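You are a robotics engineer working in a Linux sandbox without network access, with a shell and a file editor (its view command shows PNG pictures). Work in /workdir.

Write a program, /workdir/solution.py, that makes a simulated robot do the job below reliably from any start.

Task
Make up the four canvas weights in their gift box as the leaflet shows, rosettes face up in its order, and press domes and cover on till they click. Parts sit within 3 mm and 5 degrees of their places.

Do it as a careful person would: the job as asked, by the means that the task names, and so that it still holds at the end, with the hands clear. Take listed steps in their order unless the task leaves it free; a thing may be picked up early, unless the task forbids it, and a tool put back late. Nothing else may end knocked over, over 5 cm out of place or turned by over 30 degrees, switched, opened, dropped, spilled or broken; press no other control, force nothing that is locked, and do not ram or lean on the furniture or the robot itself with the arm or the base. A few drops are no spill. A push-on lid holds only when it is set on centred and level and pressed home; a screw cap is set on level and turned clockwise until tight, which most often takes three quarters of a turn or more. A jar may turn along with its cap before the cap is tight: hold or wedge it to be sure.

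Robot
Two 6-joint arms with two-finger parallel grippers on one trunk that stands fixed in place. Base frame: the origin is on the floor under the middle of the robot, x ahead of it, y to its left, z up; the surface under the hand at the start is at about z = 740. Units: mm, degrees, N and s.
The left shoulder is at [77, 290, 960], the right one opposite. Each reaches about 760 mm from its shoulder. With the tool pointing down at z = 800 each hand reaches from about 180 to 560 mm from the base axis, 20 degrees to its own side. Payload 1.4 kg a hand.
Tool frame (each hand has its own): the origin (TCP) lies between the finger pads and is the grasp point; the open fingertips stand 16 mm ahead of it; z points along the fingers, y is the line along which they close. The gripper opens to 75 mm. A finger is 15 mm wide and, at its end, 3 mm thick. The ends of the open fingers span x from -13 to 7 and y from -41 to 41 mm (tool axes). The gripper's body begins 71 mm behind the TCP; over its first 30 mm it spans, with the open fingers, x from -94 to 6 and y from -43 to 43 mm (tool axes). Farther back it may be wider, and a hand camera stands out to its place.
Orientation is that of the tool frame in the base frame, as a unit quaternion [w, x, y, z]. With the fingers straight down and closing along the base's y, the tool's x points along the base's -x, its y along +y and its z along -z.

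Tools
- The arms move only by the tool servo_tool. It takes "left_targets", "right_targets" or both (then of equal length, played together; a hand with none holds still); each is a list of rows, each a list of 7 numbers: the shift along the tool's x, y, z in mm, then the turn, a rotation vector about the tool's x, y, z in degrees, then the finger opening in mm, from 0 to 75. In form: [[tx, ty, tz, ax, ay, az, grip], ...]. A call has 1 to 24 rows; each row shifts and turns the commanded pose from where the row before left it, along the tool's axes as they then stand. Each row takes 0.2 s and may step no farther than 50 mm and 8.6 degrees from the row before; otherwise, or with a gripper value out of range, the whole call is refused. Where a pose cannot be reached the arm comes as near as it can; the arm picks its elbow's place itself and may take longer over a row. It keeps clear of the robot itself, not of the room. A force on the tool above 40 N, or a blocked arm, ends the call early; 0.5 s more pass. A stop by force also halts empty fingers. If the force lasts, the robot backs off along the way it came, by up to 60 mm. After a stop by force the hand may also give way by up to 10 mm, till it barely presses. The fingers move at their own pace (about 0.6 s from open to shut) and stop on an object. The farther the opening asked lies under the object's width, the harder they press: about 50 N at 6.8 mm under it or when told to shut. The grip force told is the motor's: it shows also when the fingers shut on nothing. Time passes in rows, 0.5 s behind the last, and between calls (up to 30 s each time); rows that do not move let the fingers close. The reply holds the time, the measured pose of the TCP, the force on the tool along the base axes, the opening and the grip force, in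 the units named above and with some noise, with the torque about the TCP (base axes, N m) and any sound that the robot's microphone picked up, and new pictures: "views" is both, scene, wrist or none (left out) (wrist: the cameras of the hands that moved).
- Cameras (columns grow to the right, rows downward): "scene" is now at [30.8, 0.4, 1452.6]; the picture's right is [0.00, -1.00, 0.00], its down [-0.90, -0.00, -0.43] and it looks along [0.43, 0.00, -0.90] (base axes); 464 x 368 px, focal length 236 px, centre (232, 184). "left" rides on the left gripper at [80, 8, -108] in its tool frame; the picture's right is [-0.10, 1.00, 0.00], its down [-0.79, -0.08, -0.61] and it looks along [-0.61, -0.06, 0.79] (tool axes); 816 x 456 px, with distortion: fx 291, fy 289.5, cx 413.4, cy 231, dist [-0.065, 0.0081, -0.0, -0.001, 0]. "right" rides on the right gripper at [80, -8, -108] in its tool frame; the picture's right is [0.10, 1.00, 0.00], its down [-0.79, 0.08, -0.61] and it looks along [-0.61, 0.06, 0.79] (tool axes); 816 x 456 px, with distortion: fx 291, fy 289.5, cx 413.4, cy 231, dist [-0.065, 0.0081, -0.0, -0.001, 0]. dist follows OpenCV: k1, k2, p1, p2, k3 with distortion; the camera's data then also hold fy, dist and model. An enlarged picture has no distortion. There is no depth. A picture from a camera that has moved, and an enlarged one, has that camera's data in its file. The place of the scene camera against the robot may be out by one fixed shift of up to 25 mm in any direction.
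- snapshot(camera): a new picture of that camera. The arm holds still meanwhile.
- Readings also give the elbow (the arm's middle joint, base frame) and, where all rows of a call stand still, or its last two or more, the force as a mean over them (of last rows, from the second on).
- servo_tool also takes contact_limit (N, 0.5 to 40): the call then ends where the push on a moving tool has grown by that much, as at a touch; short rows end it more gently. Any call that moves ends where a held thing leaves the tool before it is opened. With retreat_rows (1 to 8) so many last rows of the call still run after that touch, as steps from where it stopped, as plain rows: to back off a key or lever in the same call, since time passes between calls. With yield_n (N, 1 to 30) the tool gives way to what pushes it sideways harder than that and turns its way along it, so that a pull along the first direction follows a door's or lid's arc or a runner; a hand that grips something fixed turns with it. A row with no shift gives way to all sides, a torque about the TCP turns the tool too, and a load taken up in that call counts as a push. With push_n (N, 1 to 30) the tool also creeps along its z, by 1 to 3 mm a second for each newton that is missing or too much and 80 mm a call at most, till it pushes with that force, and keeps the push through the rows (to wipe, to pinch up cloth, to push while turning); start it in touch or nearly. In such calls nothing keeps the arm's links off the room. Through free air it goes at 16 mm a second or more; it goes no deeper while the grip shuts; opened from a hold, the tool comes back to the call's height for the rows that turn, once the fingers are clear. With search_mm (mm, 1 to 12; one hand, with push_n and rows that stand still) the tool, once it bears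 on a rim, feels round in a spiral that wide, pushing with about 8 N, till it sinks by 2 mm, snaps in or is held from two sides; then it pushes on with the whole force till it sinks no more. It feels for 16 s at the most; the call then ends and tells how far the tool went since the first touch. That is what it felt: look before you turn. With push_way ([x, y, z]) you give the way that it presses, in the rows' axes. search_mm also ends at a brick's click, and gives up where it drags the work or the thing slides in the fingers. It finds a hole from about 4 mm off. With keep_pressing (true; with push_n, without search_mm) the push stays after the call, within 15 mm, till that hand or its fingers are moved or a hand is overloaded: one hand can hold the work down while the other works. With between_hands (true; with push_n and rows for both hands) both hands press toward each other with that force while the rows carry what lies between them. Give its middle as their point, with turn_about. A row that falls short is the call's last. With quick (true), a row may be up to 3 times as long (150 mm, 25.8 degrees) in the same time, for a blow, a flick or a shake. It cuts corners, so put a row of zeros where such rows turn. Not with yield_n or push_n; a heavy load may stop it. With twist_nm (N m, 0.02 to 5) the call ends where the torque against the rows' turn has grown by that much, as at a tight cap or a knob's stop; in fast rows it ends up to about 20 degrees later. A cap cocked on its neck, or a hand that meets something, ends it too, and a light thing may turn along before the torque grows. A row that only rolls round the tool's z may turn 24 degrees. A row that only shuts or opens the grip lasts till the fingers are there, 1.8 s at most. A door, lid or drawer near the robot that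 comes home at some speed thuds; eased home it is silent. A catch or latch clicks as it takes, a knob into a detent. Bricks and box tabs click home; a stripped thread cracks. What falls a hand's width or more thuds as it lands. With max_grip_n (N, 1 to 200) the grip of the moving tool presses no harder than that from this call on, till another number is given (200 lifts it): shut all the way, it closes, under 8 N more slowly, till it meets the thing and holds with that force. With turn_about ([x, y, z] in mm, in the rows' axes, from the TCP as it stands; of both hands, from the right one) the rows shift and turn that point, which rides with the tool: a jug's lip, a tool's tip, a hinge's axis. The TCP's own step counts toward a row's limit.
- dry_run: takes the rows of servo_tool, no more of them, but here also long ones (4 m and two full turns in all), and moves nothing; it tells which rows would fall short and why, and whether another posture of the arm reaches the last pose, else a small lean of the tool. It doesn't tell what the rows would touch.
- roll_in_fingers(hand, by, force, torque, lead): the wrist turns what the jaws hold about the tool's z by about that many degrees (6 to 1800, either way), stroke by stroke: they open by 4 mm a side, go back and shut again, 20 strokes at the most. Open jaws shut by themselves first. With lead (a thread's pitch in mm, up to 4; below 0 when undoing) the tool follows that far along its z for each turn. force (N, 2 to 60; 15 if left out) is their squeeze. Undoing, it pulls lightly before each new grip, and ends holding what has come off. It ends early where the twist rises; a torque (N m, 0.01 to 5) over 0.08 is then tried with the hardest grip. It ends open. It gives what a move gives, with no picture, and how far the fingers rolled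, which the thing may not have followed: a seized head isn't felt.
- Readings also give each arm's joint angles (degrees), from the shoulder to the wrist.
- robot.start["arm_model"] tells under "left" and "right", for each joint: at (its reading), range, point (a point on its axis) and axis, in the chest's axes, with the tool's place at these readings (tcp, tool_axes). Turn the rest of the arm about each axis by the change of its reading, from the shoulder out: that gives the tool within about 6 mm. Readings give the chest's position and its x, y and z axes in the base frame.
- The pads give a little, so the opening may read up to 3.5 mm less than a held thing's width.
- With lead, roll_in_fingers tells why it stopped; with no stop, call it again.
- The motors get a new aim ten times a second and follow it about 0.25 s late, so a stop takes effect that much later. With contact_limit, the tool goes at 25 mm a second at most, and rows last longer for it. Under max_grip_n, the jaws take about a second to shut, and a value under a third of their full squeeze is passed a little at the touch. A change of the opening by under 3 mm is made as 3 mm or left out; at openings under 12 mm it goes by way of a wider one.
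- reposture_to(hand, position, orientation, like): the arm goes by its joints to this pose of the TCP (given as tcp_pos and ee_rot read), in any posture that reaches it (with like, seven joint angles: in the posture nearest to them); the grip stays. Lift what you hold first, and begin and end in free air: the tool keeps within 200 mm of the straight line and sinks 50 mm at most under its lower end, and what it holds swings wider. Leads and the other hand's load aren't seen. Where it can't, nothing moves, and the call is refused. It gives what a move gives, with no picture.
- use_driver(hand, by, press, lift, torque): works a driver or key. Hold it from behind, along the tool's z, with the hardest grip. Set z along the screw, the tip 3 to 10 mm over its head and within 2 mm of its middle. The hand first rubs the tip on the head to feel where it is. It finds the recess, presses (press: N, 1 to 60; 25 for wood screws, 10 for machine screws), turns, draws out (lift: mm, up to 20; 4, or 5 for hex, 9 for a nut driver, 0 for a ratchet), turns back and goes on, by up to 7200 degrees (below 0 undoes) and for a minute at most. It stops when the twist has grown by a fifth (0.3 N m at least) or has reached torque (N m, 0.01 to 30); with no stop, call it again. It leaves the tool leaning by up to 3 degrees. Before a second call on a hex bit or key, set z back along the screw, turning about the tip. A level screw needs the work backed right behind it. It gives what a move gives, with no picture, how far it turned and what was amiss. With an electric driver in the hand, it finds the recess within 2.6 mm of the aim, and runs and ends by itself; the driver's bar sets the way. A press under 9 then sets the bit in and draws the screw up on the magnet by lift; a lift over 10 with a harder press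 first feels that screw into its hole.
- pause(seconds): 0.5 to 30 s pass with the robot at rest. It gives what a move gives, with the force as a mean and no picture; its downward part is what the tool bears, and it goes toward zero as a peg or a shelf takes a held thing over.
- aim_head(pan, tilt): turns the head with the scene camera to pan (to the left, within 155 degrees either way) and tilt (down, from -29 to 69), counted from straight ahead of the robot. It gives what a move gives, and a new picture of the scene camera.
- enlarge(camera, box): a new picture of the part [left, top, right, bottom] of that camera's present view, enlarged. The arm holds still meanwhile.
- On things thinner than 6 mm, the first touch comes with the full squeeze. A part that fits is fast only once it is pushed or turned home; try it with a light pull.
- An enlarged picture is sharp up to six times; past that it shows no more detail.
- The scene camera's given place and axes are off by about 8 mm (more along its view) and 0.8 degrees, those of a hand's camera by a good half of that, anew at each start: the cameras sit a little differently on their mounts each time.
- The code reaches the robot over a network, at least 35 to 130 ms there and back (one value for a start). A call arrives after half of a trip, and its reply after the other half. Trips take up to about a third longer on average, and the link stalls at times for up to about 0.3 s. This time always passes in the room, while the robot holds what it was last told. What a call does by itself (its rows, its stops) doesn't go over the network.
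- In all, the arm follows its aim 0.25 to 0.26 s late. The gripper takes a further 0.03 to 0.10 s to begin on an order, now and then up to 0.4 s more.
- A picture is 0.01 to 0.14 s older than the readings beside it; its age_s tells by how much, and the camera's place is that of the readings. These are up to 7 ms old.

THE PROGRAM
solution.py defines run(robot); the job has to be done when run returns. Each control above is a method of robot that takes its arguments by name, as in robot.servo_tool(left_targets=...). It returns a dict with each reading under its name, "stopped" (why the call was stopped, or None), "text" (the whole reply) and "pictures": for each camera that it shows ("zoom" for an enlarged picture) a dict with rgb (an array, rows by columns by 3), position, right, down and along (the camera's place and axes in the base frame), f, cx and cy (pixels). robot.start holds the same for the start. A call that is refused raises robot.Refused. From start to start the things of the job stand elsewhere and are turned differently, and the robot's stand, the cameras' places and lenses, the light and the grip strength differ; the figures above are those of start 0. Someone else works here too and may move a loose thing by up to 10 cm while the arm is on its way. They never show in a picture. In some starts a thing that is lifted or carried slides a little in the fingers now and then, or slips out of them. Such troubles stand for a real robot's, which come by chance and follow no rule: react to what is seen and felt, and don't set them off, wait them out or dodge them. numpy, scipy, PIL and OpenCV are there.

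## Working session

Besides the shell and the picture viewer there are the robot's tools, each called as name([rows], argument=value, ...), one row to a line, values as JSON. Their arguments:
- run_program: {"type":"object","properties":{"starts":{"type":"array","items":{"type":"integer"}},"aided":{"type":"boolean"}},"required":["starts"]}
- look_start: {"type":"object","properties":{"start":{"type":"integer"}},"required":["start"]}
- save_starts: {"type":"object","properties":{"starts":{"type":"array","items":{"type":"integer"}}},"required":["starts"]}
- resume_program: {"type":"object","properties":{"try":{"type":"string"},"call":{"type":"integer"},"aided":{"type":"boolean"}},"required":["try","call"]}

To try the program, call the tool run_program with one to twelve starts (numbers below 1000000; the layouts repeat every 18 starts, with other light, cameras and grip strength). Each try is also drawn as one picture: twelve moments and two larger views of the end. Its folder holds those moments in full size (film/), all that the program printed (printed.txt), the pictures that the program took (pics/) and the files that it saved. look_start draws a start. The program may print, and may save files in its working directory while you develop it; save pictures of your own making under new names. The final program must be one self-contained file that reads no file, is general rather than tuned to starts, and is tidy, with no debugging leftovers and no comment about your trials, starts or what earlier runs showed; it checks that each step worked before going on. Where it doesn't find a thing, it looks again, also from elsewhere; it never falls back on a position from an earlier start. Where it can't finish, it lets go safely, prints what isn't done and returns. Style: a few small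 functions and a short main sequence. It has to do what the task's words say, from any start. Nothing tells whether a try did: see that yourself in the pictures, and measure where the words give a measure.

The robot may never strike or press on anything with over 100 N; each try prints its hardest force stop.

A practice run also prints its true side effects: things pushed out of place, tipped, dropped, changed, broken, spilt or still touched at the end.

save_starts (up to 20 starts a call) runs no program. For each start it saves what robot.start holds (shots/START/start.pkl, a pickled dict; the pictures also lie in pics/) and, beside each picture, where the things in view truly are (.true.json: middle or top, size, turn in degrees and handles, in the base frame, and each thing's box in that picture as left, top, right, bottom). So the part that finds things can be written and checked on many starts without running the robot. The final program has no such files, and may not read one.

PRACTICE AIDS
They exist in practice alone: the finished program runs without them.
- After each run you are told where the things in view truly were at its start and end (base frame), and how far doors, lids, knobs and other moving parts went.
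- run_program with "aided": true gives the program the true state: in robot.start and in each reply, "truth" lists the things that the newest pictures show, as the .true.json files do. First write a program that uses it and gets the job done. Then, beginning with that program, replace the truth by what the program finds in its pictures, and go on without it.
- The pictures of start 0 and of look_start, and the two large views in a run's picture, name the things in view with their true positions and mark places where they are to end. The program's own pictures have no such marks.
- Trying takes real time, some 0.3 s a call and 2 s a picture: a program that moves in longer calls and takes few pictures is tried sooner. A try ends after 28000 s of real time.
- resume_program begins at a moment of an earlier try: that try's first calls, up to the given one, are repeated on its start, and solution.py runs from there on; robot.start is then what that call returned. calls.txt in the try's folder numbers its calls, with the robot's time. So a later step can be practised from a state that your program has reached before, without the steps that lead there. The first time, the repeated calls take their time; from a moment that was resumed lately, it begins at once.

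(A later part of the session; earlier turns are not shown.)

```bash
cd /workdir && sed -n '/== shell -28/,/TROUBLE the left/p' runs/035_start44/log.txt | cut -c1-200 | head -24; sed -n '/^1[2-5][0-9] /p' runs/035_start44/trace.txt | sed -n '1,40p' | cut -c1-130
```

```text
15| == shell -28 left 0.54 0 13
17| loc=[1.0 -0.1 -0.4] z=-0.36 sup=0.86 looks=1.00 loc=[-0.3 0.3 0.3] z=-0.08 sup=0.83 looks=1.00 miss=[-0.3 0.7 -0.4] w=47.00
17| held=[-0.2 1.1 0.1 0.1] sup=0.81 held=[-5.1 -0.1 4.8 6.8] sup=0.44 box=0.88 moved=[-0.9 -1.6 -0.9] miss=[-2.7 5.1 19.4]
18| BLOCKED held=[2.0 -0.2 -2.0 -0.4] sup=0.52 box=0.87 moved=[1.5 2.4 1.3] miss=[-6.1 -0.6 2.9]
19| held=[2.3 -0.5 -2.0 -4.2] sup=0.82 box=0.86 moved=[-1.0 0.0 -1.5] miss=[1.0 -2.3 -0.1]
20| held=[-1.4 -0.5 0.8 4.0] sup=0.58 box=0.86 moved=[-0.5 -0.8 0.2] miss=[-0.2 1.7 0.5]
21| held=[2.3 0.3 -0.8 -4.1] sup=0.83 box=0.86 moved=[0.8 0.1 -0.1] miss=[-0.0 -2.1 -0.3]
22| held=[-2.0 -0.4 4.0 2.8] sup=0.65 box=0.84 moved=[-0.3 -1.0 0.2] miss=[-0.4 3.2 4.0]
23| held=[3.3 -0.3 -3.8 -4.3] sup=0.80 box=0.86 moved=[-0.4 0.7 -1.1] miss=[1.4 -3.9 -2.4]
24| held=[-0.5 0.5 -0.2 -0.2] sup=0.81 box=0.87 moved=[-1.5 1.2 0.7] miss=[1.9 -0.6 -1.2]
25| TROUBLE the shell part does not come to rest over its seat
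25| BOX=[-0.4 0.3 -0.1] head=0.87 by=[-0.1 0.7 0.6 0.0 -0.0 1.2] map re517,-157 ye447,-88 gr516,-87 bl447,-158 sh302,374 sh430,366 do348,-46 do352,62 do312,-232 do443,-256 sl266,162 sl312,201 sl462,28
25| stopped=stopped in row 11 (left hand): the held thing left the tool; the commanded pose is now the measured one heard=thud stopped in row 11 (left h=the held thing left the tool; the commanded pos
26| == shell -28 left 0.83 0 25
28| loc=[4.2 -2.4 -0.9] z=-0.89 sup=0.84 looks=1.00 loc=[-0.2 0.1 0.5] z=-0.39 sup=0.86 looks=1.00 miss=[-0.2 0.0 -1.5] w=47.00
28| held=[-0.5 0.1 0.3 0.0] sup=0.84 held=[0.6 0.0 -0.3 -0.2] sup=0.80 box=0.86 moved=[-0.0 0.3 0.2] miss=[-2.9 -3.0 15.4]
29| held=[-0.2 -0.2 0.4 0.1] sup=0.81 box=0.84 moved=[0.5 1.8 0.3] miss=[-0.6 -2.5 0.5]
30| held=[0.5 0.1 -0.5 -0.2] sup=0.83 box=0.85 moved=[0.1 0.2 -0.3] miss=[-0.4 0.7 -0.2]
31| box=0.87 moved=[0.0 -0.3 -0.0] RES [-0.1 -0.0 0.1 -0.4 -0.3] 0.85 1.00
32| box=0.86 moved=[0.0 -1.0 -0.2] RES [0.9 0.4 0.8 1.0 -1.9] 0.27 0.00 RES [6.0 2.6 1.3 -4.3 -4.2] 0.42 0.00 RES [5.3 1.6 -0.5 -10.5 -12.9] 0.31 0.00
33| BOX=[0.5 1.3 -0.2] head=0.82 by=[0.9 0.1 0.9 0.0 -0.0 1.5] map re517,-157 ye447,-88 gr516,-87 bl447,-158 sh302,374 do348,-46 do312,-232 do352,62 do443,-256 sl266,162 sl312,201 sl462,282 sl587,408 
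33| == shell 28 left 0.67 0 32
35| loc=[2.2 -0.4 0.5] z=0.55 sup=0.86 looks=1.00 loc=[-0.0 -0.1 0.2] z=0.77 sup=0.85 looks=1.00 miss=[0.0 0.3 -1.3] w=46.70
35| held=[-0.1 -0.5 0.5 -0.1] sup=0.86 held=[0.2 0.6 -0.6 -0.1] sup=0.81 box=0.82 moved=[-1.2 -1.0 -0.4] miss=[-2.6 -0.7 14.1]
120 v20 l rows2 g0 [458.8, 86.2, 785.1] F[-1.0, 0.1, 0.0] w47.0 gf16 q[31.5, 49.6, 0.0, 78.2, 45.5, 87.3, -49.9] 
121 v20 l rows2 g0 [456.7, 88.6, 785.2] F[1.3, -0.4, 0.2] w47.0 gf16 q[31.4, 49.6, 0.0, 78.2, 46.1, 87.4, -49.8] 
122 v20 l rows2 g0 [457.2, 87.8, 785.4] F[0.9, -0.8, -1.2] w47.0 gf16 q[31.5, 49.6, 0.0, 78.2, 46.0, 87.4, -49.8] 
123 v20 l rows2 g0 [457.1, 86.7, 785.1] F[-2.1, 1.6, -1.2] w47.0 gf16 q[31.5, 49.6, 0.0, 78.2, 45.8, 87.2, -49.8] 
125 v21 l rows2 g0 [457.2, 85.3, 785.0] F[2.0, -0.3, 0.4] w47.0 gf16 q[31.5, 49.6, 0.0, 78.2, 45.7, 86.9, -49.8] 
127 v22 l rows2 g0 [457.5, 86.5, 785.0] F[-1.0, -0.2, -0.1] w47.0 gf16 q[31.4, 49.6, 0.0, 78.2, 45.7, 87.0, -49.9] 
128 v22 l rows2 g0 [457.7, 88.0, 785.2] F[1.6, -1.9, 0.4] w47.0 gf16 q[31.3, 49.6, 0.0, 78.2, 45.9, 87.2, -49.8] 
129 v22 l rows2 g0 [456.9, 87.9, 785.4] F[-1.5, 0.0, 0.2] w47.0 gf16 q[31.4, 49.6, 0.0, 78.0, 46.2, 87.2, -49.9] 
130 v22 l rows2 g0 [457.4, 87.5, 785.5] F[0.6, 0.1, -0.6] w47.0 gf16 q[31.3, 49.6, 0.0, 78.1, 46.0, 87.1, -49.8] 
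132 v23 l rows2 g0 [458.2, 83.3, 783.0] F[-2.2, 1.1, 0.1] w47.0 gf16 q[31.5, 49.7, 0.0, 78.5, 44.7, 86.4, -49.8] 
133 v23 l rows2 g0 [458.6, 84.5, 782.7] F[0.9, -0.9, 2.6] w47.0 gf16 q[31.3, 49.6, 0.0, 78.6, 44.6, 86.4, -49.8] 
134 v23 l rows2 g0 [458.5, 84.5, 782.7] F[-0.2, -1.0, 2.5] w47.0 gf16 q[31.3, 49.6, 0.0, 78.6, 44.6, 86.4, -49.8] 
135 v23 l rows2 g0 [458.3, 84.0, 782.9] F[1.9, -1.8, 3.9] w47.0 gf16 q[31.4, 49.2, 0.0, 79.3, 43.8, 86.4, -49.8] 
136 v23 l rows2 g0 [457.8, 83.3, 782.7] F[-1.4, 0.4, 3.1] w47.0 gf15 q[31.5, 49.3, 0.0, 79.3, 43.9, 86.4, -49.8] 
137 v23 l rows2 g0 [458.3, 83.9, 782.8] F[1.2, -0.9, 1.1] w47.0 gf16 q[31.4, 49.3, 0.0, 79.3, 43.9, 86.4, -49.8] 
138 v23 l rows2 g0 [458.4, 84.3, 782.6] F[1.0, -0.7, 4.4] w47.0 gf16 q[31.4, 49.3, 0.0, 79.4, 43.8, 86.5, -49.8] 
139 v23 l rows2 g0 [457.9, 83.7, 782.6] F[2.6, -2.0, 3.2] w47.0 gf16 q[31.5, 49.0, 0.0, 79.8, 43.3, 86.5, -49.8] 
140 v23 l rows2 g0 [458.1, 84.8, 781.9] F[-2.0, 0.7, 3.4] w47.0 gf16 q[31.4, 49.0, 0.0, 80.0, 43.2, 86.6, -49.8] 
142 v24 l rows2 g0 [455.6, 88.1, 779.3] F[-1.3, 0.4, -0.3] w47.0 gf16 q[31.5, 49.4, 0.0, 80.1, 43.8, 87.3, -49.8] 
143 v24 l rows2 g0 [453.7, 88.9, 782.0] F[-1.8, 0.8, 0.1] w47.0 gf16 q[31.5, 49.4, 0.0, 79.4, 45.3, 87.4, -49.8] 
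144 v24 l rows2 g0 [454.6, 89.3, 782.9] F[0.2, -0.4, -0.1] w47.0 gf16 q[31.5, 49.7, 0.0, 78.6, 46.0, 87.5, -49.8] 
145 v24 l rows2 g0 [455.4, 89.0, 783.2] F[-0.1, -0.4, 0.4] w47.0 gf16 q[31.5, 49.7, 0.0, 78.5, 45.9, 87.6, -49.8] 
146 v24 l rows2 g0 [456.9, 89.6, 783.9] F[1.0, -0.5, -0.2] w47.0 gf16 q[31.3, 49.7, 0.0, 78.4, 45.9, 87.5, -49.9] 
147 v24 l rows2 g0 [456.7, 87.9, 783.8] F[-1.7, 1.2, 1.4] w47.0 gf16 q[31.5, 49.7, 0.0, 78.3, 45.8, 87.6, -49.8] 
149 v25 l rows2 g0 [456.1, 87.6, 785.5] F[-0.6, 0.1, -1.0] w47.0 gf16 q[31.5, 49.7, 0.0, 77.9, 46.5, 87.5, -49.8] 
150 v25 l rows2 g0 [455.8, 88.3, 785.7] F[1.6, -1.3, -1.0] w47.0 gf16 q[31.5, 49.7, 0.0, 77.9, 46.6, 87.5, -49.8] 
151 v25 l rows2 g0 [456.3, 88.8, 785.7] F[1.4, 0.1, -0.3] w47.0 gf16 q[31.4, 49.7, 0.0, 77.9, 46.6, 87.5, -49.8] 
152 v25 l rows2 g0 [456.3, 88.3, 785.5] F[0.8, -0.8, 0.3] w47.0 gf16 q[31.4, 49.7, 0.0, 77.9, 46.5, 87.4, -49.8] 
153 v25 l rows2 g0 [454.9, 89.2, 784.5] F[1.5, -1.0, 0.4] w47.0 gf16 q[31.4, 49.7, 0.0, 78.1, 46.6, 87.3, -49.8] 
154 v25 l rows24 g0 [367.0, 486.5, 961.6] F[-0.1, 0.5, 0.7] w47.0 gf16 q[-27.9, 24.9, 0.0, 78.0, 73.7, 90.3, -27.5] 
155 v25 l rows19 g0 [90.6, 577.2, 981.6] F[0.5, 0.0, -0.6] w46.7 gf16 q[-80.9, 9.2, 0.0, 94.1, 74.9, 92.7, -7.2] 
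156 v25 l rows1 g-1 [89.6, 575.6, 980.5] F[0.8, 2.4, 0.7] w46.7 gf16 q[-81.1, 9.0, 0.0, 94.6, 74.7, 92.6, -7.3] 
```

```bash
cd /workdir && sed -n '/== slug/,$p' runs/035_start36/log.txt | cut -c1-215 | head -52
```

```text
41| == slug -84 left 0.55 0 -39
43| loc=[-3.6 -0.0 1.5] z=1.47 sup=0.80 looks=1.00 loc=[0.5 0.6 0.1] z=1.58 sup=0.91 looks=1.00 miss=[-0.9 0.1 -1.1] w=28.80
43| held=[-0.3 0.3 -0.1 0.4] sup=0.88 held=[-0.2 0.1 -0.4 0.5] sup=0.93 box=0.80 moved=[2.2 -3.3 0.8] shell=[0.3 0.1] s=0.80 miss=[-3.7 3.4 12.0]
44| held=[0.8 -0.2 0.0 0.1] sup=0.93 box=0.87 moved=[1.2 1.3 0.5] shell=[0.4 0.1] s=0.83 miss=[-1.5 -2.3 -0.2]
45| held=[-0.2 0.2 -0.4 -0.1] sup=0.94 box=0.85 moved=[0.4 0.4 0.0] shell=[0.4 0.2] s=0.82 miss=[-0.8 -0.5 -0.6]
46| box=0.70 moved=[-1.0 -1.7 0.7] RES [-0.0 -0.2 0.4 0.1 -0.5] 0.81 1.00
47| == slug -28 left 0.14 0 -15
49| loc=[-2.1 2.6 -0.4] z=-0.40 sup=0.86 looks=1.00 loc=[-0.8 -1.8 0.1] z=-0.26 sup=0.89 looks=1.00 miss=[0.8 0.7 -0.7] w=28.80
49| held=[0.2 -0.3 0.8 0.2] sup=0.88 held=[-0.5 0.3 0.3 -0.2] sup=0.93 box=0.73 moved=[-2.1 1.7 -0.4] shell=[-0.7 0.1] s=0.75 miss=[-1.8 -1.3 11.3]
50| held=[-0.1 0.2 0.2 0.3] sup=0.94 box=0.74 moved=[0.6 1.2 0.1] shell=[-0.4 0.5] s=0.75 miss=[0.1 -1.6 -0.8]
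51| held=[0.3 0.1 -0.1 -0.0] sup=0.93 box=0.83 moved=[0.2 0.6 -0.0] shell=[-0.6 0.5] s=0.83 miss=[-0.5 -0.2 0.2]
52| box=0.76 moved=[0.2 -1.6 0.2] RES [0.4 0.3 -0.2 -0.5 -0.8] 0.82 1.00
53| == slug 28 left 0.13 0 -14
56| loc=[-3.8 1.2 -0.3] z=-0.30 sup=0.78 looks=1.00 loc=[-0.6 0.0 1.2] z=0.90 sup=0.89 looks=1.00 loc=[-0.4 0.6 -0.1] z=0.85 sup=0.88 looks=1.00 miss=[-0.3 0.0 -0.6] w=28.80
56| held=[0.3 0.1 0.4 0.5] sup=0.84 held=[-0.1 -0.1 0.3 -0.1] sup=0.93 box=0.72 moved=[-2.5 -0.0 -1.5] shell=[0.6 -0.1] s=0.79 miss=[-2.1 -0.2 14.0]
57| held=[-0.1 -0.1 0.4 -0.0] sup=0.91 box=0.79 moved=[1.0 1.6 0.5] shell=[0.6 0.1] s=0.76 miss=[-0.3 -1.3 -0.5]
58| held=[0.3 0.4 -0.0 -0.0] sup=0.95 box=0.81 moved=[0.0 -0.8 0.1] shell=[0.5 0.1] s=0.78 miss=[1.0 -0.1 0.9]
59| held=[-0.3 0.0 -0.1 0.1] sup=0.92 box=0.80 moved=[0.0 0.8 0.1] shell=[0.5 0.1] s=0.77 miss=[0.2 -0.9 0.6]
60| box=0.71 moved=[-0.6 -1.5 -0.6] RES [0.3 -0.1 0.3 -1.2 1.9] 0.47 1.00 RES [-2.2 -0.9 4.9 -8.0 17.4] 0.52 1.00
61| == slug 84 left 0.16 0 -5
63| loc=[-3.5 2.1 -0.4] z=-0.39 sup=0.87 looks=1.00 loc=[-0.7 -0.7 0.7] z=0.28 sup=0.89 looks=1.00 miss=[0.5 0.4 -0.1] w=28.80
63| held=[0.4 0.4 0.4 0.5] sup=0.87 held=[-0.7 -0.3 0.6 -0.1] sup=0.85 box=0.78 moved=[-1.1 0.3 0.2] shell=[-0.0 0.0] s=0.73 miss=[-3.2 -1.4 13.2]
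64| held=[-0.1 -0.1 0.2 0.1] sup=0.92 box=0.61 moved=[0.7 -0.7 -1.6] shell=[0.2 0.2] s=0.35 miss=[-0.8 1.0 1.7]
65| held=[0.3 0.2 0.2 -0.4] sup=0.92 box=0.61 moved=[-0.7 0.2 -0.3] shell=[-0.0 -0.3] s=0.37 miss=[0.9 -0.4 0.3]
66| box=0.65 moved=[-0.4 0.6 2.3] RES [-0.6 0.4 0.2 -0.1 2.2] 0.28 1.00 RES [-0.9 -1.7 7.1 -17.7 16.9] 0.58 1.00
67| rub [-4.3 2.3 0.0] [-8.2 4.8 -1.6] [2.1 -0.1 6.3]
67| box=0.68 moved=[-0.0 -0.5 0.2] RES [-0.6 0.4 0.4 -0.3 2.0] 0.30 1.00 RES [-1.3 -1.6 7.2 -17.6 18.5] 0.57 1.00
68| rub [-3.9 3.2 0.0] [-6.1 5.1 -0.5] [1.3 -0.7 6.5]
68| box=0.69 moved=[-0.1 -0.3 0.2] RES [-0.2 -0.1 0.5 -0.7 0.7] 0.15 1.00 RES [-0.7 -1.3 7.6 -17.4 15.7] 0.53 1.00
69| == slug 84 left 0.50 0 -60
71| loc=[1.1 0.0 -0.9] z=20.04 sup=0.95 looks=1.00 loc=[-0.5 -0.1 0.1] z=20.19 sup=0.96 looks=1.00 miss=[-1.0 0.4 -0.4] w=0.00
71| TROUBLE the slug part is not in the fingers
71| BOX=[0.8 0.3 -1.1] head=0.73 by=[-0.1 -0.2 0.3 0.0 0.0 0.7] map re449,-205 ye361,-160 gr428,-138 bl383,-227 do244,-32 do268,-158 do241,-286 do390,-338 co512,32
71| box=0.62 moved=[0.4 0.0 -0.3] RES [0.2 0.1 2.8 2.2 4.3] 0.31 0.68 RES [0.1 -1.5 4.6 -16.6 -2.7] 0.90 1.00
72| rub [-4.5 -0.4 0.0] [-4.4 0.9 0.6] [2.0 -2.1 8.4]
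72| box=0.66 moved=[0.7 1.8 -0.1] RES [0.4 0.2 3.0 3.0 4.1] 0.33 0.73 RES [0.4 -1.5 5.3 -16.5 -0.5] 0.87 1.00
73| rub [-4.5 -1.1 0.0] [-3.2 0.7 0.9] [1.6 -1.4 8.4]
73| box=0.64 moved=[-0.2 -0.2 -0.0] RES [0.1 0.1 2.8 1.3 3.7] 0.29 0.73 RES [-0.2 -1.5 4.7 -16.4 0.4] 0.89 1.00
74| == slug 84 left 3.42 0 -2
76| loc=[-0.9 -0.5 -0.2] z=18.60 sup=0.98 looks=1.00 loc=[-0.3 -0.7 0.3] z=18.88 sup=0.98 looks=1.00 miss=[0.9 1.4 -0.0] w=0.00
76| TROUBLE the slug part is not in the fingers
76| BOX=[-0.5 -1.3 0.1] head=0.74 by=[-1.5 0.9 0.9 0.0 0.0 -0.6] map re449,-205 ye361,-160 gr428,-138 bl383,-227 do244,-32 do268,-158 do241,-286 do390,-338 co512,32
76| box=0.64 moved=[-1.0 -1.6 0.4] RES [-0.1 -0.0 2.4 0.1 4.5] 0.31 0.73 RES [5.2 -0.7 12.3 -13.8 -4.7] 0.63 0.77 RES [0.1 -1.5 4.6 -16.7 -1.6] 0.89 1.00
77| rub [-4.5 -0.4 0.0] [-3.2 0.9 1.0] [0.7 -1.1 8.4]
77| box=0.63 moved=[1.1 1.3 -0.3] RES [0.2 0.2 2.6 2.3 3.8] 0.31 0.73 RES [0.4 -1.6 5.3 -16.8 -0.7] 0.89 1.00
78| rub [-4.5 -1.3 0.0] [-3.3 0.1 1.5] [1.5 -1.6 9.0]
78| box=0.62 moved=[-0.0 0.2 0.2] RES [-0.9 0.1 1.7 -1.0 3.3] 0.33 0.82 RES [0.6 -1.7 5.7 -16.7 -0.6] 0.87 1.00
79| == slug 84 left 3.68 10 -1
81| loc=[-0.8 -0.5 -0.6] z=18.31 sup=0.98 looks=1.00 loc=[-0.6 -0.3 0.3] z=18.61 sup=0.96 looks=1.00 miss=[0.5 0.9 -0.4] w=0.00
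81| TROUBLE the slug part is not in the fingers
81| BOX=[-0.4 -1.2 -0.4] head=0.74 by=[-1.7 1.1 1.0 0.0 -0.0 -0.8] map re449,-205 ye361,-160 gr428,-138 bl383,-227 do244,-32 do268,-158 do241,-286 do390,-338 co512,32
81| box=0.64 moved=[-1.1 -1.1 -0.2] RES [0.3 0.0 2.5 1.4 3.0] 0.30 0.74 RES [0.3 -1.7 5.3 -17.3 -0.1] 0.84 1.00
```

```bash
cd /workdir && wc -l src/*.py && cat build.sh && cat src/a_geometry.py src/b_shapes.py
```

```text
   81 src/a_geometry.py
   84 src/b_shapes.py
  155 src/c_views.py
  278 src/d_arm.py
  102 src/e_find.py
  213 src/f_table.py
  211 src/g_job.py
   83 src/h_load.py
  168 src/i_round.py
  180 src/j_cover.py
   31 src/k_main.py
 1586 total
#!/bin/bash
# ./build.sh [extra files] -> dev build ; ./build.sh final -> stripped
cd /workdir
if [ "$1" = final ]; then cat src/*.py | grep -v '#D$' > solution.py; else cat src/*.py "$@" > solution.py; fi
python3 -c "import ast;ast.parse(open('/workdir/solution.py').read())"
"""Makes up four canvas weights in their gift box: shells, slugs, rosette discs, domes, cover.

The head camera finds the parts. The hand cameras calibrate the arms on the box and measure each
part before it is gripped, in the fingers and in its place. Units: mm, degrees, N.
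"""
from collections import namedtuple
from itertools import permutations, product

import cv2
import numpy as np
from numpy.linalg import inv, norm
from scipy.ndimage import gaussian_filter1d
from scipy.optimize import least_squares
from scipy.spatial.transform import Rotation

TABLE = 740.0
UP = np.array([0.0, 0.0, 1.0])


class Trouble(Exception):
    """A step did not work."""


# ---------------------------------------------------------------- poses

def pose(shift=(0, 0, 0), turn=(0, 0, 0)):
    """The 4 x 4 matrix of a shift and a rotation vector."""
    T = np.eye(4)
    T[:3, :3] = cv2.Rodrigues(np.radians(np.array(turn, float)))[0]
    T[:3, 3] = shift
    return T


def twist(T):
    """Shift and rotation vector of a pose, as six numbers."""
    return np.r_[T[:3, 3], Rotation.from_matrix(T[:3, :3]).as_rotvec(degrees=True)]


def apply(T, points):
    return np.asarray(points, float) @ T[:3, :3].T + T[:3, 3]


def heading(azimuth):
    return np.array([np.cos(np.radians(azimuth)), np.sin(np.radians(azimuth)), 0.0])


def azimuth_of(vector):
    return np.degrees(np.arctan2(vector[1], vector[0]))


def lean_of(T):
    return np.degrees(np.arccos(np.clip(T[2, 2], -1, 1)))


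def level(T, z=None):
    """The same pose without its lean."""
    return pose([T[0, 3], T[1, 3], T[2, 3] if z is None else z], UP * azimuth_of(T[:3, 0]))


def hand_pose(tip, azimuth, tilt, side=0):
    """Fingertips at tip, the camera looking along azimuth, the fingers leaning that way by tilt and to its left by side."""
    return pose(tip, UP * azimuth) @ pose(turn=(side, 0, 0)) @ pose(turn=(0, 180 - tilt, 0))


def raised(T, by):
    return pose(UP * by) @ T


def between(A, B, share):
    step = twist(inv(A) @ B) * share
    return A @ pose(step[:3], step[3:])


def variations(reach, step):
    """Poses on a grid round the identity; reach and step are each a shift and a rotation vector."""
    spans = [np.arange(-round(r / s), round(r / s) + 1) * s for r, s in zip(reach, np.broadcast_to(step, 6))]
    shifts = np.array(list(product(*spans[:3])))
    poses = np.array([pose(turn=turn) for turn in product(*spans[3:])])[:, None].repeat(len(shifts), 1)
    poses[:, :, :3, 3] = shifts
    return poses.reshape(-1, 4, 4)


# ---------------------------------------------------------------- shapes

def circle(radius, z, x=0.0):
    angle = np.arange(60) * np.pi / 30
    out = np.c_[np.cos(angle), np.sin(angle), 0 * angle]
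    return np.c_[radius * out + [x, 0, z], np.cross(UP, out)]


def path(corners, spacing=3.0):
    """Points and tangents along straight lines through the corners."""
    pieces = []
    for a, b in zip(np.array(corners[:-1], float), np.array(corners[1:], float)):
        count = int(np.ceil(norm(b - a) / spacing))
        share = (np.arange(count)[:, None] + 0.5) / count
        pieces.append(np.c_[a + share * (b - a), np.tile((b - a) / norm(b - a), (count, 1))])
    return np.vstack(pieces)


def rectangle(length, width, z):
    return path([(x * length / 2, y * width / 2, z) for x, y in ((-1, -1), (1, -1), (1, 1), (-1, 1), (-1, -1))])


class Shape:
    """The sharp edges of a thing, a test for points inside it and its round wall (radius, foot, top).
    The origin is the middle of its foot."""

    def __init__(self, edges, inside=None, wall=None):
        edges = np.vstack(edges)
        self.points, self.tangents, self.wall = edges[:, :3], edges[:, 3:], wall
        self.inside = inside or (lambda X: np.zeros(X.shape[:-1], bool))

    def edges(self, eye):
        """Points and tangents of the edges, with the flanks of the wall as seen from eye."""
        edges = [np.c_[self.points, self.tangents]]
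        if self.wall and norm(eye[:2]) > 2 * self.wall[0]:
            radius, foot, top = self.wall
            for side in (-1, 1):
                flank = radius * heading(azimuth_of(eye) + side * np.degrees(np.arccos(radius / norm(eye[:2]))))
                edges.append(path([flank + UP * (foot + 1), flank + UP * (top - 1)], 1.5))
        return np.hsplit(np.vstack(edges), 2)


def turned(corners, rings):
    """A round thing from its corners (radius, z) and solid rings (inner, outer, foot, top), the wall's first."""
    def inside(X):
        r, z = np.hypot(X[..., 0], X[..., 1]), X[..., 2]
        return np.any([(r >= a) & (r < b) & (z > foot) & (z < top) for a, b, foot, top in rings], axis=0)
    return Shape([circle(*corner) for corner in corners], inside, rings[0][1:])


def joined(parts):
    """One shape of several (shape, place)."""
    edges = [np.c_[apply(T, shape.points), shape.tangents @ T[:3, :3].T] for shape, T in parts]
    return Shape(edges, lambda X: np.any([shape.inside(apply(inv(T), X)) for shape, T in parts], axis=0))


def inside_box(X):
    x, y, z = abs(X[..., 0]), abs(X[..., 1]), X[..., 2]
    pocket = (np.hypot(abs(x - 56) - 28, y) < 24.4) & (z > 10)
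    return ((x < 118) & (y < 30) & (z < 8) | (x < 113.6) & (y < 27.2) & (z < 16)) & ~pocket


def finger_outline(opening):
    outline = np.array([(-24.2, 0, -21.5), (-5.2, 0, -0.3), (5.1, 0, 0), (5.4, 2.8, 0.5), (5.8, 6.8, -23.1)])
    return Shape([path((outline + [0, opening / 2, 0]) * [1, side, 1], 1.0) for side in (-1, 1)])


POCKETS = (-84, -28, 28, 84)
COLOURS = ("red", "yellow", "green", "blue")
BOX = Shape([rectangle(236, 60, 0), rectangle(236, 60, 8), rectangle(227.2, 54.4, 8), rectangle(227.2, 54.4, 16)]
            + [circle(r, z, x) for x in POCKETS for r, z in ((24.4, 16), (24.4, 10), (12, 10))], inside_box)
SHELL = turned([(24, 0), (24, 15), (21.2, 15), (21.2, 19.2), (20.4, 20), (18.9, 20), (18.9, 15), (16.5, 15)],
               [(16.5, 24, 0, 15), (0, 24, 0, 4), (15.5, 24, 4, 14), (18.9, 21.2, 15, 19.2), (18.9, 20.4, 19, 20)])
SLUG = turned([(14, 12), (15, 11), (15, 1)], [(0, 15, 1, 11), (0, 14, 0, 12)])
DISC = turned([(18.5, 0), (18.5, 4)], [(0, 18.5, 0, 4)])
DOME = turned([(24, 0), (24, 10.5), (23.5, 11), (21.5, 11)],
              [(0, 24, 0, 10.5), (0, 23.5, 10, 11), (0, 20.5, 11, 13.5), (0, 17, 13, 16), (0, 10, 15, 18)])
COVER_SIZE = (232.4, 60.0, 40.9)
COVER = Shape([rectangle(*COVER_SIZE[:2], z) for z in (0, 3.2, COVER_SIZE[2] - 3.2, COVER_SIZE[2])])
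COVER_BLOCK = np.array(list(product((-128, 128), (-40, 40), (-8, 41))))
COVER_ENDS = np.array([(-112, 0, 0), (112, 0, 0)])
LEAFLET = Shape([path([(45, -210, 96), (0, -210, 0), (0, 210, 0), (45, 210, 96)], 6)])
```

```bash
cd /workdir && cat src/c_views.py src/d_arm.py
```

```text
# ---------------------------------------------------------------- pictures

# Ranges of hue (degrees), saturation and brightness (the table's is 1).
TINTS = {"red": (340, 372, 0.5, 1, 0.15, 9), "yellow": (38, 66, 0.5, 1, 0.3, 9), "green": (90, 165, 0.4, 1, 0.12, 9),
         "blue": (205, 240, 0.6, 1, 0.2, 9), "purple": (250, 305, 0.35, 1, 0.04, 9), "gold": (22, 60, 0.25, 1, 0.15, 1.2),
         "navy": (205, 250, 0.2, 0.62, 0.08, 0.9), "grey": (0, 360, 0, 0.2, 0.3, 9), "pale": (0, 360, 0, 0.42, 0.4, 9)}


def camera_pose(picture):
    T = pose(picture["position"])
    T[:3, :3] = Rotation.from_matrix(np.c_[picture["right"], picture["down"], picture["along"]]).as_matrix()
    return T


class View:
    """A picture with its camera's pose; free marks the pixels that the fingers do not hide."""

    def __init__(self, picture, correction=np.eye(4), white=None):
        self.image, self.white = picture["rgb"].astype(np.float32), white
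        self.T = correction @ camera_pose(picture)
        self.focal = np.array([picture["f"], picture.get("fy", picture["f"])])
        self.centre = np.array([picture["cx"], picture["cy"]])
        self.barrel = picture.get("dist", (0, 0))[:2]
        self.size = np.array(self.image.shape[1::-1])
        self.free = np.ones(self.image.shape[:2], np.float32)

    def project(self, points):
        X = apply(inv(self.T), points)
        xy = X[..., :2] / np.maximum(X[..., 2:], 1)
        r2 = np.minimum((xy ** 2).sum(-1, keepdims=True), 4)
        return xy * (1 + self.barrel[0] * r2 + self.barrel[1] * r2 ** 2) * self.focal + self.centre

    def scale(self, point):
        """Pixels per millimetre at a point."""
        return self.focal[0] / norm(point - self.T[:3, 3])

    def frame(self, points):
        """The box, within the picture, that holds these points."""
        pixels = self.project(points)
        low = np.clip(pixels.min(0), 0, self.size - 24)
        return [int(v) for v in np.r_[low, np.clip(pixels.max(0), low + 24, self.size)]]

    def hide(self, points):
        """Marks the pixels that a thing with these corners hides."""
        cv2.fillConvexPoly(self.free, cv2.convexHull(self.project(points).clip(-9000, 9000).astype(np.int32)), 0)

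    def table_colour(self):
        colours = self.image[self.free > 0]
        return np.median(colours[colours.sum(1) >= np.median(colours.sum(1))], axis=0)

    def tint(self, name):
        """Marks the pixels of this tint."""
        first, last, dull, rich, dark, bright = TINTS[name]
        white = self.table_colour() if self.white is None else self.white
        hue, saturation, value = cv2.split(cv2.cvtColor(np.float32(self.image / white), cv2.COLOR_RGB2HSV))
        return self.free * (((hue - first) % 360 <= last - first) & (saturation >= dull) & (saturation <= rich)
                            & (value >= dark) & (value <= bright))

    def tinted(self, name, points):
        """The share of these points that show this tint."""
        pixels = self.project(points)[None]
        return sample(self.tint(name), pixels).sum() / max(sample(self.free, pixels).sum(), 0.4 * len(points))

    def edge_offsets(self, pixels, normals, reach):
        """How far along each normal the nearest clear edge lies, and how clear it is (0 to 1)."""
        steps = np.arange(-reach - 3, reach + 3.01, 0.5)
        lines = pixels[:, None] + steps[:, None] * normals[:, None]
        profile = sum(sample(self.image, lines + aside * normals[:, None, ::-1] * [-1, 1]) for aside in (-1.5, 0, 1.5)) / 3
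        slope = 2 * norm(gaussian_filter1d(profile, 2, axis=1, order=1), axis=2) / (profile.mean((1, 2))[:, None] + 25)
        peak = (slope >= np.roll(slope, 1, 1)) & (slope > np.roll(slope, -1, 1)) & (abs(steps) <= reach) & (slope > 0.015)
        clear = peak * np.tanh(slope / 0.06)
        best = (clear * np.exp(-(steps / reach) ** 2)).argmax(1).clip(1, len(steps) - 2)
        a, b, c = (slope[np.arange(len(best)), best + k] for k in (-1, 0, 1))
        offsets = steps[best] + 0.25 * (a - c) / np.minimum(a - 2 * b + c, -1e-6)
        return offsets.clip(-reach, reach), clear[np.arange(len(best)), best]


def sample(image, pixels):
    return cv2.remap(image, pixels.astype(np.float32), None, cv2.INTER_LINEAR, borderMode=cv2.BORDER_CONSTANT)


def edge_field(image, blur):
    """Each pixel's edge direction as a vector of twice its angle, of length 0 (flat) to 1 (clear edge)."""
    smooth = cv2.GaussianBlur(image, (0, 0), 0.8)
    light = 8 * (smooth.mean(2, keepdims=True) + 25)
    gx, gy = cv2.Sobel(smooth, -1, 1, 0) / light, cv2.Sobel(smooth, -1, 0, 1) / light
    field = np.dstack([(gx * gx - gy * gy).sum(2), (2 * gx * gy).sum(2)])
    field /= (gx * gx + gy * gy).sum(2, keepdims=True) + 0.04 ** 2
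    return cv2.GaussianBlur(field, (0, 0), blur)


def doubled(normals):
    return np.stack([normals[..., 0] ** 2 - normals[..., 1] ** 2, 2 * normals[..., 0] * normals[..., 1]], -1)


def outline(view, shape, T, others=()):
    """The shape's edge points that the view shows, with their pixels and normals."""
    edges, tangents = shape.edges(apply(inv(T), view.T[:3, 3]))
    points = apply(T, edges)
    toward = view.T[:3, 3] - points
    steps = np.r_[0.3, np.arange(1, 20, 0.7), np.arange(20, 90, 1.5)]
    rays = points[:, None] + toward[:, None] / norm(toward, axis=1)[:, None, None] * steps[:, None]
    pixels = view.project(points)
    shown = (sample(view.free, pixels[None])[0] > 0.99) & ((pixels > 5) & (pixels < view.size - 6)).all(1)
    for other, place in [(shape, T), *others]:
        shown &= ~other.inside(apply(inv(place), rays)).any(1)
    along = view.project(apply(T, edges + 0.1 * tangents)) - pixels
    normals = along[:, ::-1] * [1, -1] / (norm(along, axis=1)[:, None] + 1e-9)
    return edges[shown], pixels[shown], normals[shown]


def align(views, shape, poses, others=(), step=1.0):
    """Of these poses, which lie step apart, the one whose edges lie best on those in one view or several."""
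    T, scores = poses[len(poses) // 2], np.zeros(len(poses))
    for view in np.atleast_1d(views):
        points, _, normals = outline(view, shape, T, others)
        if len(points) < 12:
            continue
        keep = slice(None, None, len(points) // 150 + 1)
        field = edge_field(view.image, 0.4 * step * view.scale(T[:3, 3])) * view.free[..., None]
        for first in range(0, len(poses), 4000):
            some = poses[first:first + 4000]
            placed = points[keep] @ some[:, :3, :3].transpose(0, 2, 1) + some[:, None, :3, 3]
            scores[first:first + 4000] += (sample(field, view.project(placed)) * doubled(normals[keep])).sum((1, 2))
    return poses[scores.argmax()] if scores.any() else T


def edge_misses(view, shape, T, others, reach):
    """For each edge point shown: how its pixel moves with T, how far the picture's edge is, how clear, and the reach in pixels."""
    points, pixels, normals = outline(view, shape, T, others)
    if len(points) < 12:
        return np.zeros((0, 9))
    reach = max(2.0, reach * view.scale(T[:3, 3]))
    moved = [view.project(apply(T @ pose(step[:3], step[3:]), points)) for step in 0.01 * np.eye(6)]
    slopes = 100 * ((np.array(moved) - pixels) * normals).sum(2).T
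    return np.column_stack([slopes, *view.edge_offsets(pixels, normals, reach), np.full(len(points), reach)])


def fit(views, shape, T, spread, others=(), reaches=(1.5, 1, 0.7, 0.5)):
    """Refines T on the edges in one view or several; spread says how far it may move.
    Returns the pose and the share of the outline that the pictures bear out."""
    prior, support = T, 0.0
    for reach in reaches:
        misses = np.vstack([edge_misses(view, shape, T, others, reach) for view in np.atleast_1d(views)])
        if not len(misses):
            return T, 0.0
        slopes, (offsets, clear, span) = misses[:, :6], misses[:, 6:].T
        stiff, away, step = np.diag(1 / np.square(spread)), twist(inv(prior) @ T), np.zeros(6)
        for softness in (1, 0.5, 0.25, 0.2):
            weights = 0.5 * clear ** 2 / (1 + ((slopes @ step - offsets) / (softness * span)) ** 2) ** 2
            step = np.linalg.solve(slopes.T * weights @ slopes + stiff, slopes.T * weights @ offsets - stiff @ away)
        T = T @ pose(step[:3], step[3:])
        support = np.mean((abs(slopes @ step - offsets) < 1.0) & (clear > 0))
    return T, support

# ---------------------------------------------------------------- arms

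JOINTS = [0, 1, 3, 4, 5, 6]
TIP = pose((1, 0, 16))
CAMERA = np.array([79.0, 0.0, -124.0])
SLACK = np.array([0.35, 0.75, 0.5, 0.3, 0.45, 0.45])
GIVE = np.array([0.75, 0.85, 0.75, 3.8, 5.0, 5.0])
FINGER_PARTS = ([(-6, 0, 1), (6, 0, 1), (6, 3.5, 1), (-32, 0, -29), (8, 0, -29), (8, 8.5, -29)],
                [(-32, 0, -29), (8, 0, -29), (8, 8.5, -29), (-75, 0, -80), (15, 0, -80), (15, 45, -80)])
BODY_PARTS = (list(product((-94, 8), (-32, 25), (-80, -125))), list(product((-84, -4), (-32, 10), (-125, -260))))


class Arm:
    """One arm. Poses are those of the fingertips, corrected for the errors of the joint readings."""

    def __init__(self, robot, side):
        self.robot, self.side, self.sign = robot, side, 1 if side == "left" else -1
        model, chest = robot.start["arm_model"][side], pose(robot.start["chest position"])
        chest[:3, :3] = np.transpose(robot.start["chest axes"])
        self.zero, self.limits = np.array(model["at"])[JOINTS], np.array(model["range"])[JOINTS]
        self.pivots = apply(chest, model["point"])[JOINTS]
        self.axes = np.array([axis / norm(axis) for axis in np.array(model["axis"])[JOINTS] @ chest[:3, :3].T])
        self.tool = chest @ pose(model["tcp"], Rotation.from_matrix(np.transpose(model["tool_axes"])).as_rotvec(degrees=True))
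        self.offsets, self.stand, self.mount = np.zeros(6), np.eye(4), np.eye(4)
        self.snaps, self.shunned = 0, []
        self.take(robot.start)
        self.command, self.opening = self.read, 75
        self.lens, self.white = robot.start["pictures"][side], None
        self.lens_to_tool = inv(self.read)

    def take(self, reply):
        """Keeps the readings of a reply."""
        self.reply = reply
        self.snaps += any(word in str(reply.get("heard")) for word in ("snap", "click"))
        if extra(reply): note(**extra(reply))  #D
        self.read = pose(reply[self.side + "_tcp_pos"],
                         Rotation.from_quat(np.roll(reply[self.side + "_ee_rot"], -1)).as_rotvec(degrees=True))
        self.q = self.solve(self.read, np.array(reply[self.side + "_joint angles"])[JOINTS])[0]
        self.width, self.force = reply[self.side + "_grip_width"], np.array(reply[self.side + "_force"])

    def chain(self, q):
        """The tool's pose at these joint angles, with the joints' pivots and axes."""
        T, pivots, axes = np.eye(4), [], []
        for pivot, axis, angle in zip(self.pivots, self.axes, q - self.zero):
            pivots.append(apply(T, pivot))
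            axes.append(T[:3, :3] @ axis)
            step = pose(turn=axis * angle)
            step[:3, 3] = pivot - step[:3, :3] @ pivot
            T = T @ step
        return T @ self.tool, np.array(pivots), np.array(axes)

    def solve(self, goal, q):
        """The joint angles, from q on, that bring the tool nearest to goal, and by how much they miss it."""
        for _ in range(30):
            T, pivots, axes = self.chain(q)
            miss = np.r_[goal[:3, 3] - T[:3, 3], 200 * np.radians(twist(goal @ inv(T))[3:])]
            if norm(miss) < 0.02:
                break
            slopes = np.c_[np.cross(axes, T[:3, 3] - pivots), 200 * axes]
            step = np.degrees(slopes @ np.linalg.solve(slopes.T @ slopes + 25 * np.eye(6), miss))
            q = np.clip(q + step / max(1, abs(step).max() / 25), *self.limits.T)
        return q, norm(miss)

    def joints_for(self, goal, q=None):
        q, miss = self.solve(inv(self.stand) @ goal @ inv(TIP), (self.q if q is None else q) + self.offsets)
        return q - self.offsets, miss

    def tip_at(self, q):
        return self.stand @ self.chain(q + self.offsets)[0] @ TIP

    @property
    def tip(self):
        return self.tip_at(self.q)

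    @property
    def lead(self):
        """How far the command is ahead of each joint."""
        return self.solve(self.command, self.q)[0] - self.q

    def strain(self, goal):
        """How awkward it is to reach goal: 0 is easy, infinite is out of reach or against the robot itself.
        Poses near those in which a step has failed count as harder."""
        shoulder = self.pivots[0, :2]
        radius = norm(goal[:2, 3] - shoulder)
        outward = (goal[:2, 3] - shoulder) / radius
        tilt = np.degrees(np.arcsin(-goal[2, 0]))
        aside = goal[:2, 1] @ outward
        nearest = 165 + (6 * tilt + 15 * abs(aside) if tilt >= 0 else 2 * tilt + 30 * abs(aside)) + 300 * max(0, goal[2, 1] * aside)
        across = -self.sign * azimuth_of(outward)
        if not nearest < radius < 680 or across > 60 or norm(apply(goal, CAMERA)[:2] - shoulder) < 112:
            return np.inf
        q, miss = self.joints_for(goal, self.guess(goal))
        room = min((q - self.limits[:, 0]).min(), (self.limits[:, 1] - q).min())
        if miss > 0.3 or room < 4 or q[2] < 28:
            return np.inf
        failures = sum(norm(twist(inv(T) @ goal) / (60, 60, 60, 7, 7, 25)) < 1 for T in self.shunned)
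        return 0.15 * max(0, 60 - q[2]) + 0.3 * max(0, 12 - room) + 0.01 * abs(q[5]) + 4 * failures

    # ---- moving

    def play(self, postures, **options):
        """Commands the joints through these postures."""
        rows = []
        for q in postures:
            goal = self.chain(q)[0]
            step = twist(inv(self.command) @ goal)
            count = int(max(norm(step[:3]) / 45, norm(step[3:]) / 8)) + 1
            for left in range(count, 0, -1):
                following = between(self.command, goal, 1 / left)
                rows.append([*map(float, twist(inv(self.command) @ following)), float(self.opening)])
                self.command = following
        for first in range(0, len(rows), 24):
            self.take(self.robot.servo_tool(**{self.side + "_targets": rows[first:first + 24]}, **options))
            reason = self.reply["stopped"] or next((key for key in self.reply if "out of reach" in key), None)
            if reason:
                self.shunned.append(self.tip_at(postures[-1]))
                self.anchor(self.read)
                raise Trouble(f"the {self.side} arm stopped: {reason}")

    def anchor(self, command):
        """Commands a pose close by outright, since the steps of the rows add up to an error."""
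        self.command = command
        orientation = np.roll(Rotation.from_matrix(command[:3, :3]).as_quat(), 1)
        try:
            self.take(self.robot.reposture_to(hand=self.side, position=command[:3, 3].tolist(), orientation=orientation.tolist(),
                                              like=self.reply[self.side + "_joint angles"]))
        except self.robot.Refused as refusal:
            note("REFUSED", refusal)  #D
            pass

    def glide(self, *goals, step=30, **options):
        """Moves along straight lines through the goals, leading each joint by the slack of its friction."""
        q, here, postures = self.q, self.tip, []
        lead = np.clip(self.lead, -SLACK, SLACK)
        for goal in goals:
            way = twist(inv(here) @ goal)
            count = int(max(norm(way[:3]) / step, norm(way[3:]) / 7)) + 1
            for k in range(1, count + 1):
                following = self.joints_for(between(here, goal, k / count), q)[0]
                lead = np.clip(lead + (following - q) * SLACK / 0.06, -SLACK, SLACK)
                q = following
                postures.append(q + lead)
            here = goal
        self.play(postures, **options)

    def travel(self, goal, height):
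        """Rises to height, swings over by the joints and comes down to goal."""
        ends = [T.copy() for T in (self.tip, goal)]
        for T in ends:
            T[2, 3] = max(T[2, 3], height)
        first = self.joints_for(ends[0])[0]
        last = self.joints_for(ends[1], self.guess(ends[1]))[0]
        way = [self.tip_at(q) for q in np.linspace(first, last, int(abs(last - first).max() / 6) + 2)]
        for T in way:
            T[2, 3] = max(T[2, 3], height)
        self.glide(*way, goal, step=40)
        self.anchor(self.command)

    def guess(self, goal):
        """A posture with the elbow up from which to solve for goal."""
        bearing = azimuth_of(goal[:3, 3] - self.pivots[0])
        roll = (azimuth_of(-goal[:3, 0]) - bearing + 180) % 360 - 180
        return np.clip([-bearing, 35, 75, 65, 90, roll], *self.limits.T)

    def settle(self, goal, within=(1.0, 1.0), points=((0, 0, 0),)):
        """Goes to goal until these points of the hand lie within so much of their places (sideways, in height).
        False if something is in the way."""
        for _ in range(10):
            miss = apply(goal, points) - apply(self.tip, points)
            sideways, height = norm(miss[:, :2], axis=1).max(), miss[:, 2].mean()
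            if sideways < within[0] and abs(height) < within[1]:
                return True
            if max(sideways, abs(height)) > 6:
                self.glide(raised(goal, 2 * (height < -6)), step=8)
            elif (abs(self.lead) > SLACK + 1.3)[2:].any():
                return False
            else:
                self.nudge(apply(self.tip, points), np.r_[miss[:, :2].ravel(), height * (abs(height) > within[1] / 2)])
        return max(sideways, abs(height)) < 3

    def nudge(self, points, shifts):
        """Shifts points of the hand sideways and their middle in height, by elbow and wrist, which have the least play."""
        _, pivots, axes = self.chain(self.q + self.offsets)
        moves = np.radians(np.cross(axes[2:], points[:, None] - pivots[2:]))
        slopes = np.vstack([*moves[..., :2].transpose(0, 2, 1), moves[..., 2].mean(0)])
        first = self.q + self.lead
        last = first + np.r_[0, 0, np.linalg.solve(slopes.T @ slopes + 0.03 * np.eye(4), slopes.T @ shifts)]
        self.play([(first + last) / 2, last])

    def lean_on(self, goals, force):
        """Commands the soft joints beyond these poses, so that the tips pass through them pushing down with this force."""
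        q, postures = self.q, []
        for goal in goals:
            q = self.joints_for(goal, q)[0]
            T, pivots, axes = self.chain(q)
            torques = force * np.cross(axes, (T @ TIP)[:3, 3] - pivots) @ -UP / 1000
            postures.append(q + GIVE * torques + SLACK * np.clip(5 * torques, -1, 1))
        self.play(postures)

    def grip(self, opening, force=200):
        """Opens or shuts the fingers, with the joints at rest in the middle of their slack."""
        self.anchor(self.read)
        self.opening = opening
        self.take(self.robot.servo_tool(**{self.side + "_targets": [[0.0] * 6 + [float(opening)]]}, max_grip_n=force))

    def release(self):
        """Opens the fingers a little and draws them back."""
        self.grip(min(75, self.width + 10))
        self.glide(self.tip @ pose(-30 * UP), step=8)

    def rise(self, by):
        self.glide(raised(self.tip, by), step=8)

    def park(self):
        goal = hand_pose((100, 560 * self.sign, 965), 80 * self.sign, 0)
        if norm(self.tip[:3, 3] - goal[:3, 3]) > 30:
            self.travel(goal, 900)

    # ---- seeing

    def correction(self, read, q):
        """From where a camera of this hand is said to be to where it is."""
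        return self.tip_at(q) @ self.mount @ inv(read @ TIP)

    def look(self, points=None):
        """A picture of the hand's camera, enlarged on these points."""
        correction = self.correction(self.read, self.q)
        if points is None:
            picture = self.robot.snapshot(camera=self.side)["pictures"][self.side]
        else:
            box = View(self.lens, correction @ self.read @ self.lens_to_tool).frame(points)
            picture = self.robot.enlarge(camera=self.side, box=box)["pictures"]["zoom"]
        view = View(picture, correction, self.white)
        return self.masked(view, FINGER_PARTS)

    def masked(self, view, parts):
        for part, side in product(parts, (-1, 1)):
            view.hide(apply(self.tip, (np.array(part) + [0, self.width / 2, 0]) * [1, side, 1]))
        return view

    def find_fingers(self):
        """Learns from the fingertips in its picture how the camera sits on the hand."""
        view = self.look(apply(self.tip, list(product((-14, 14), (-55, 55), (-25, 12)))))
        view.free[:] = 1
        fingers = finger_outline(self.width)
        seen = align(view, fingers, self.tip @ variations((12, 9, 14, 0, 0, 0), 1))
        seen, support = fit(view, fingers, seen, (5, 5, 5, 0.3, 0.3, 0.5))
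        if support > 0.6:
            self.mount = inv(seen) @ self.tip @ self.mount
        return support > 0.6

    def calibrate(self, sights, box, box_spread):
        """Fits joint offsets and stand so that all sights (joints, box as seen from the tips) show one level box."""
        def misses(x):
            self.offsets, self.stand = x[:6], pose(x[6:9], [*x[9:11], 0])
            found = box @ pose([*x[11:13], 0], UP * x[13])
            seen = [twist(inv(found) @ self.tip_at(q) @ T) / (1, 1, 1, 0.4, 0.25, 0.2) for q, T in sights]
            return np.r_[np.ravel(seen), x / (0.7, 0.7, 0.7, 4, 4, 4, 8, 8, 8, 0.7, 0.7, box_spread, box_spread, 5)]
        result = least_squares(misses, np.zeros(14), loss="soft_l1", f_scale=2)
        misses(result.x)
        return box @ pose([*result.x[11:13], 0], UP * result.x[13])


def hand_points(opening):
    """Points on the outside of a hand, in the frame of its fingertips."""
    sections = ((0, -5, 5, 3), (-8, -12, 6, 4), (-16, -20, 6, 6), (-24, -27, 7, 7), (-32, -34, 7, 10), (-45, -48, 8, 18), (-60, -65, 10, 28))
    fingers = [(x, side * (opening / 2 + y), z) for z, back, front, thick in sections
               for x in np.linspace(back, front, 6) for y in (0, thick) for side in (-1, 1)]
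    body = list(product((-96, -45, 12), (-55, 0, 55), (-87, -150, -240)))
    camera = CAMERA + np.array(list(product((-20, 0, 20), (-30, 0, 30), (-20, 20))))
    return np.vstack([fingers, body, camera])


def around(point, radius, below=0, above=20):
    """The corners of a block round a point."""
    return np.array(point) + list(product((-radius, radius), (-radius, radius), (-below, above)))
```

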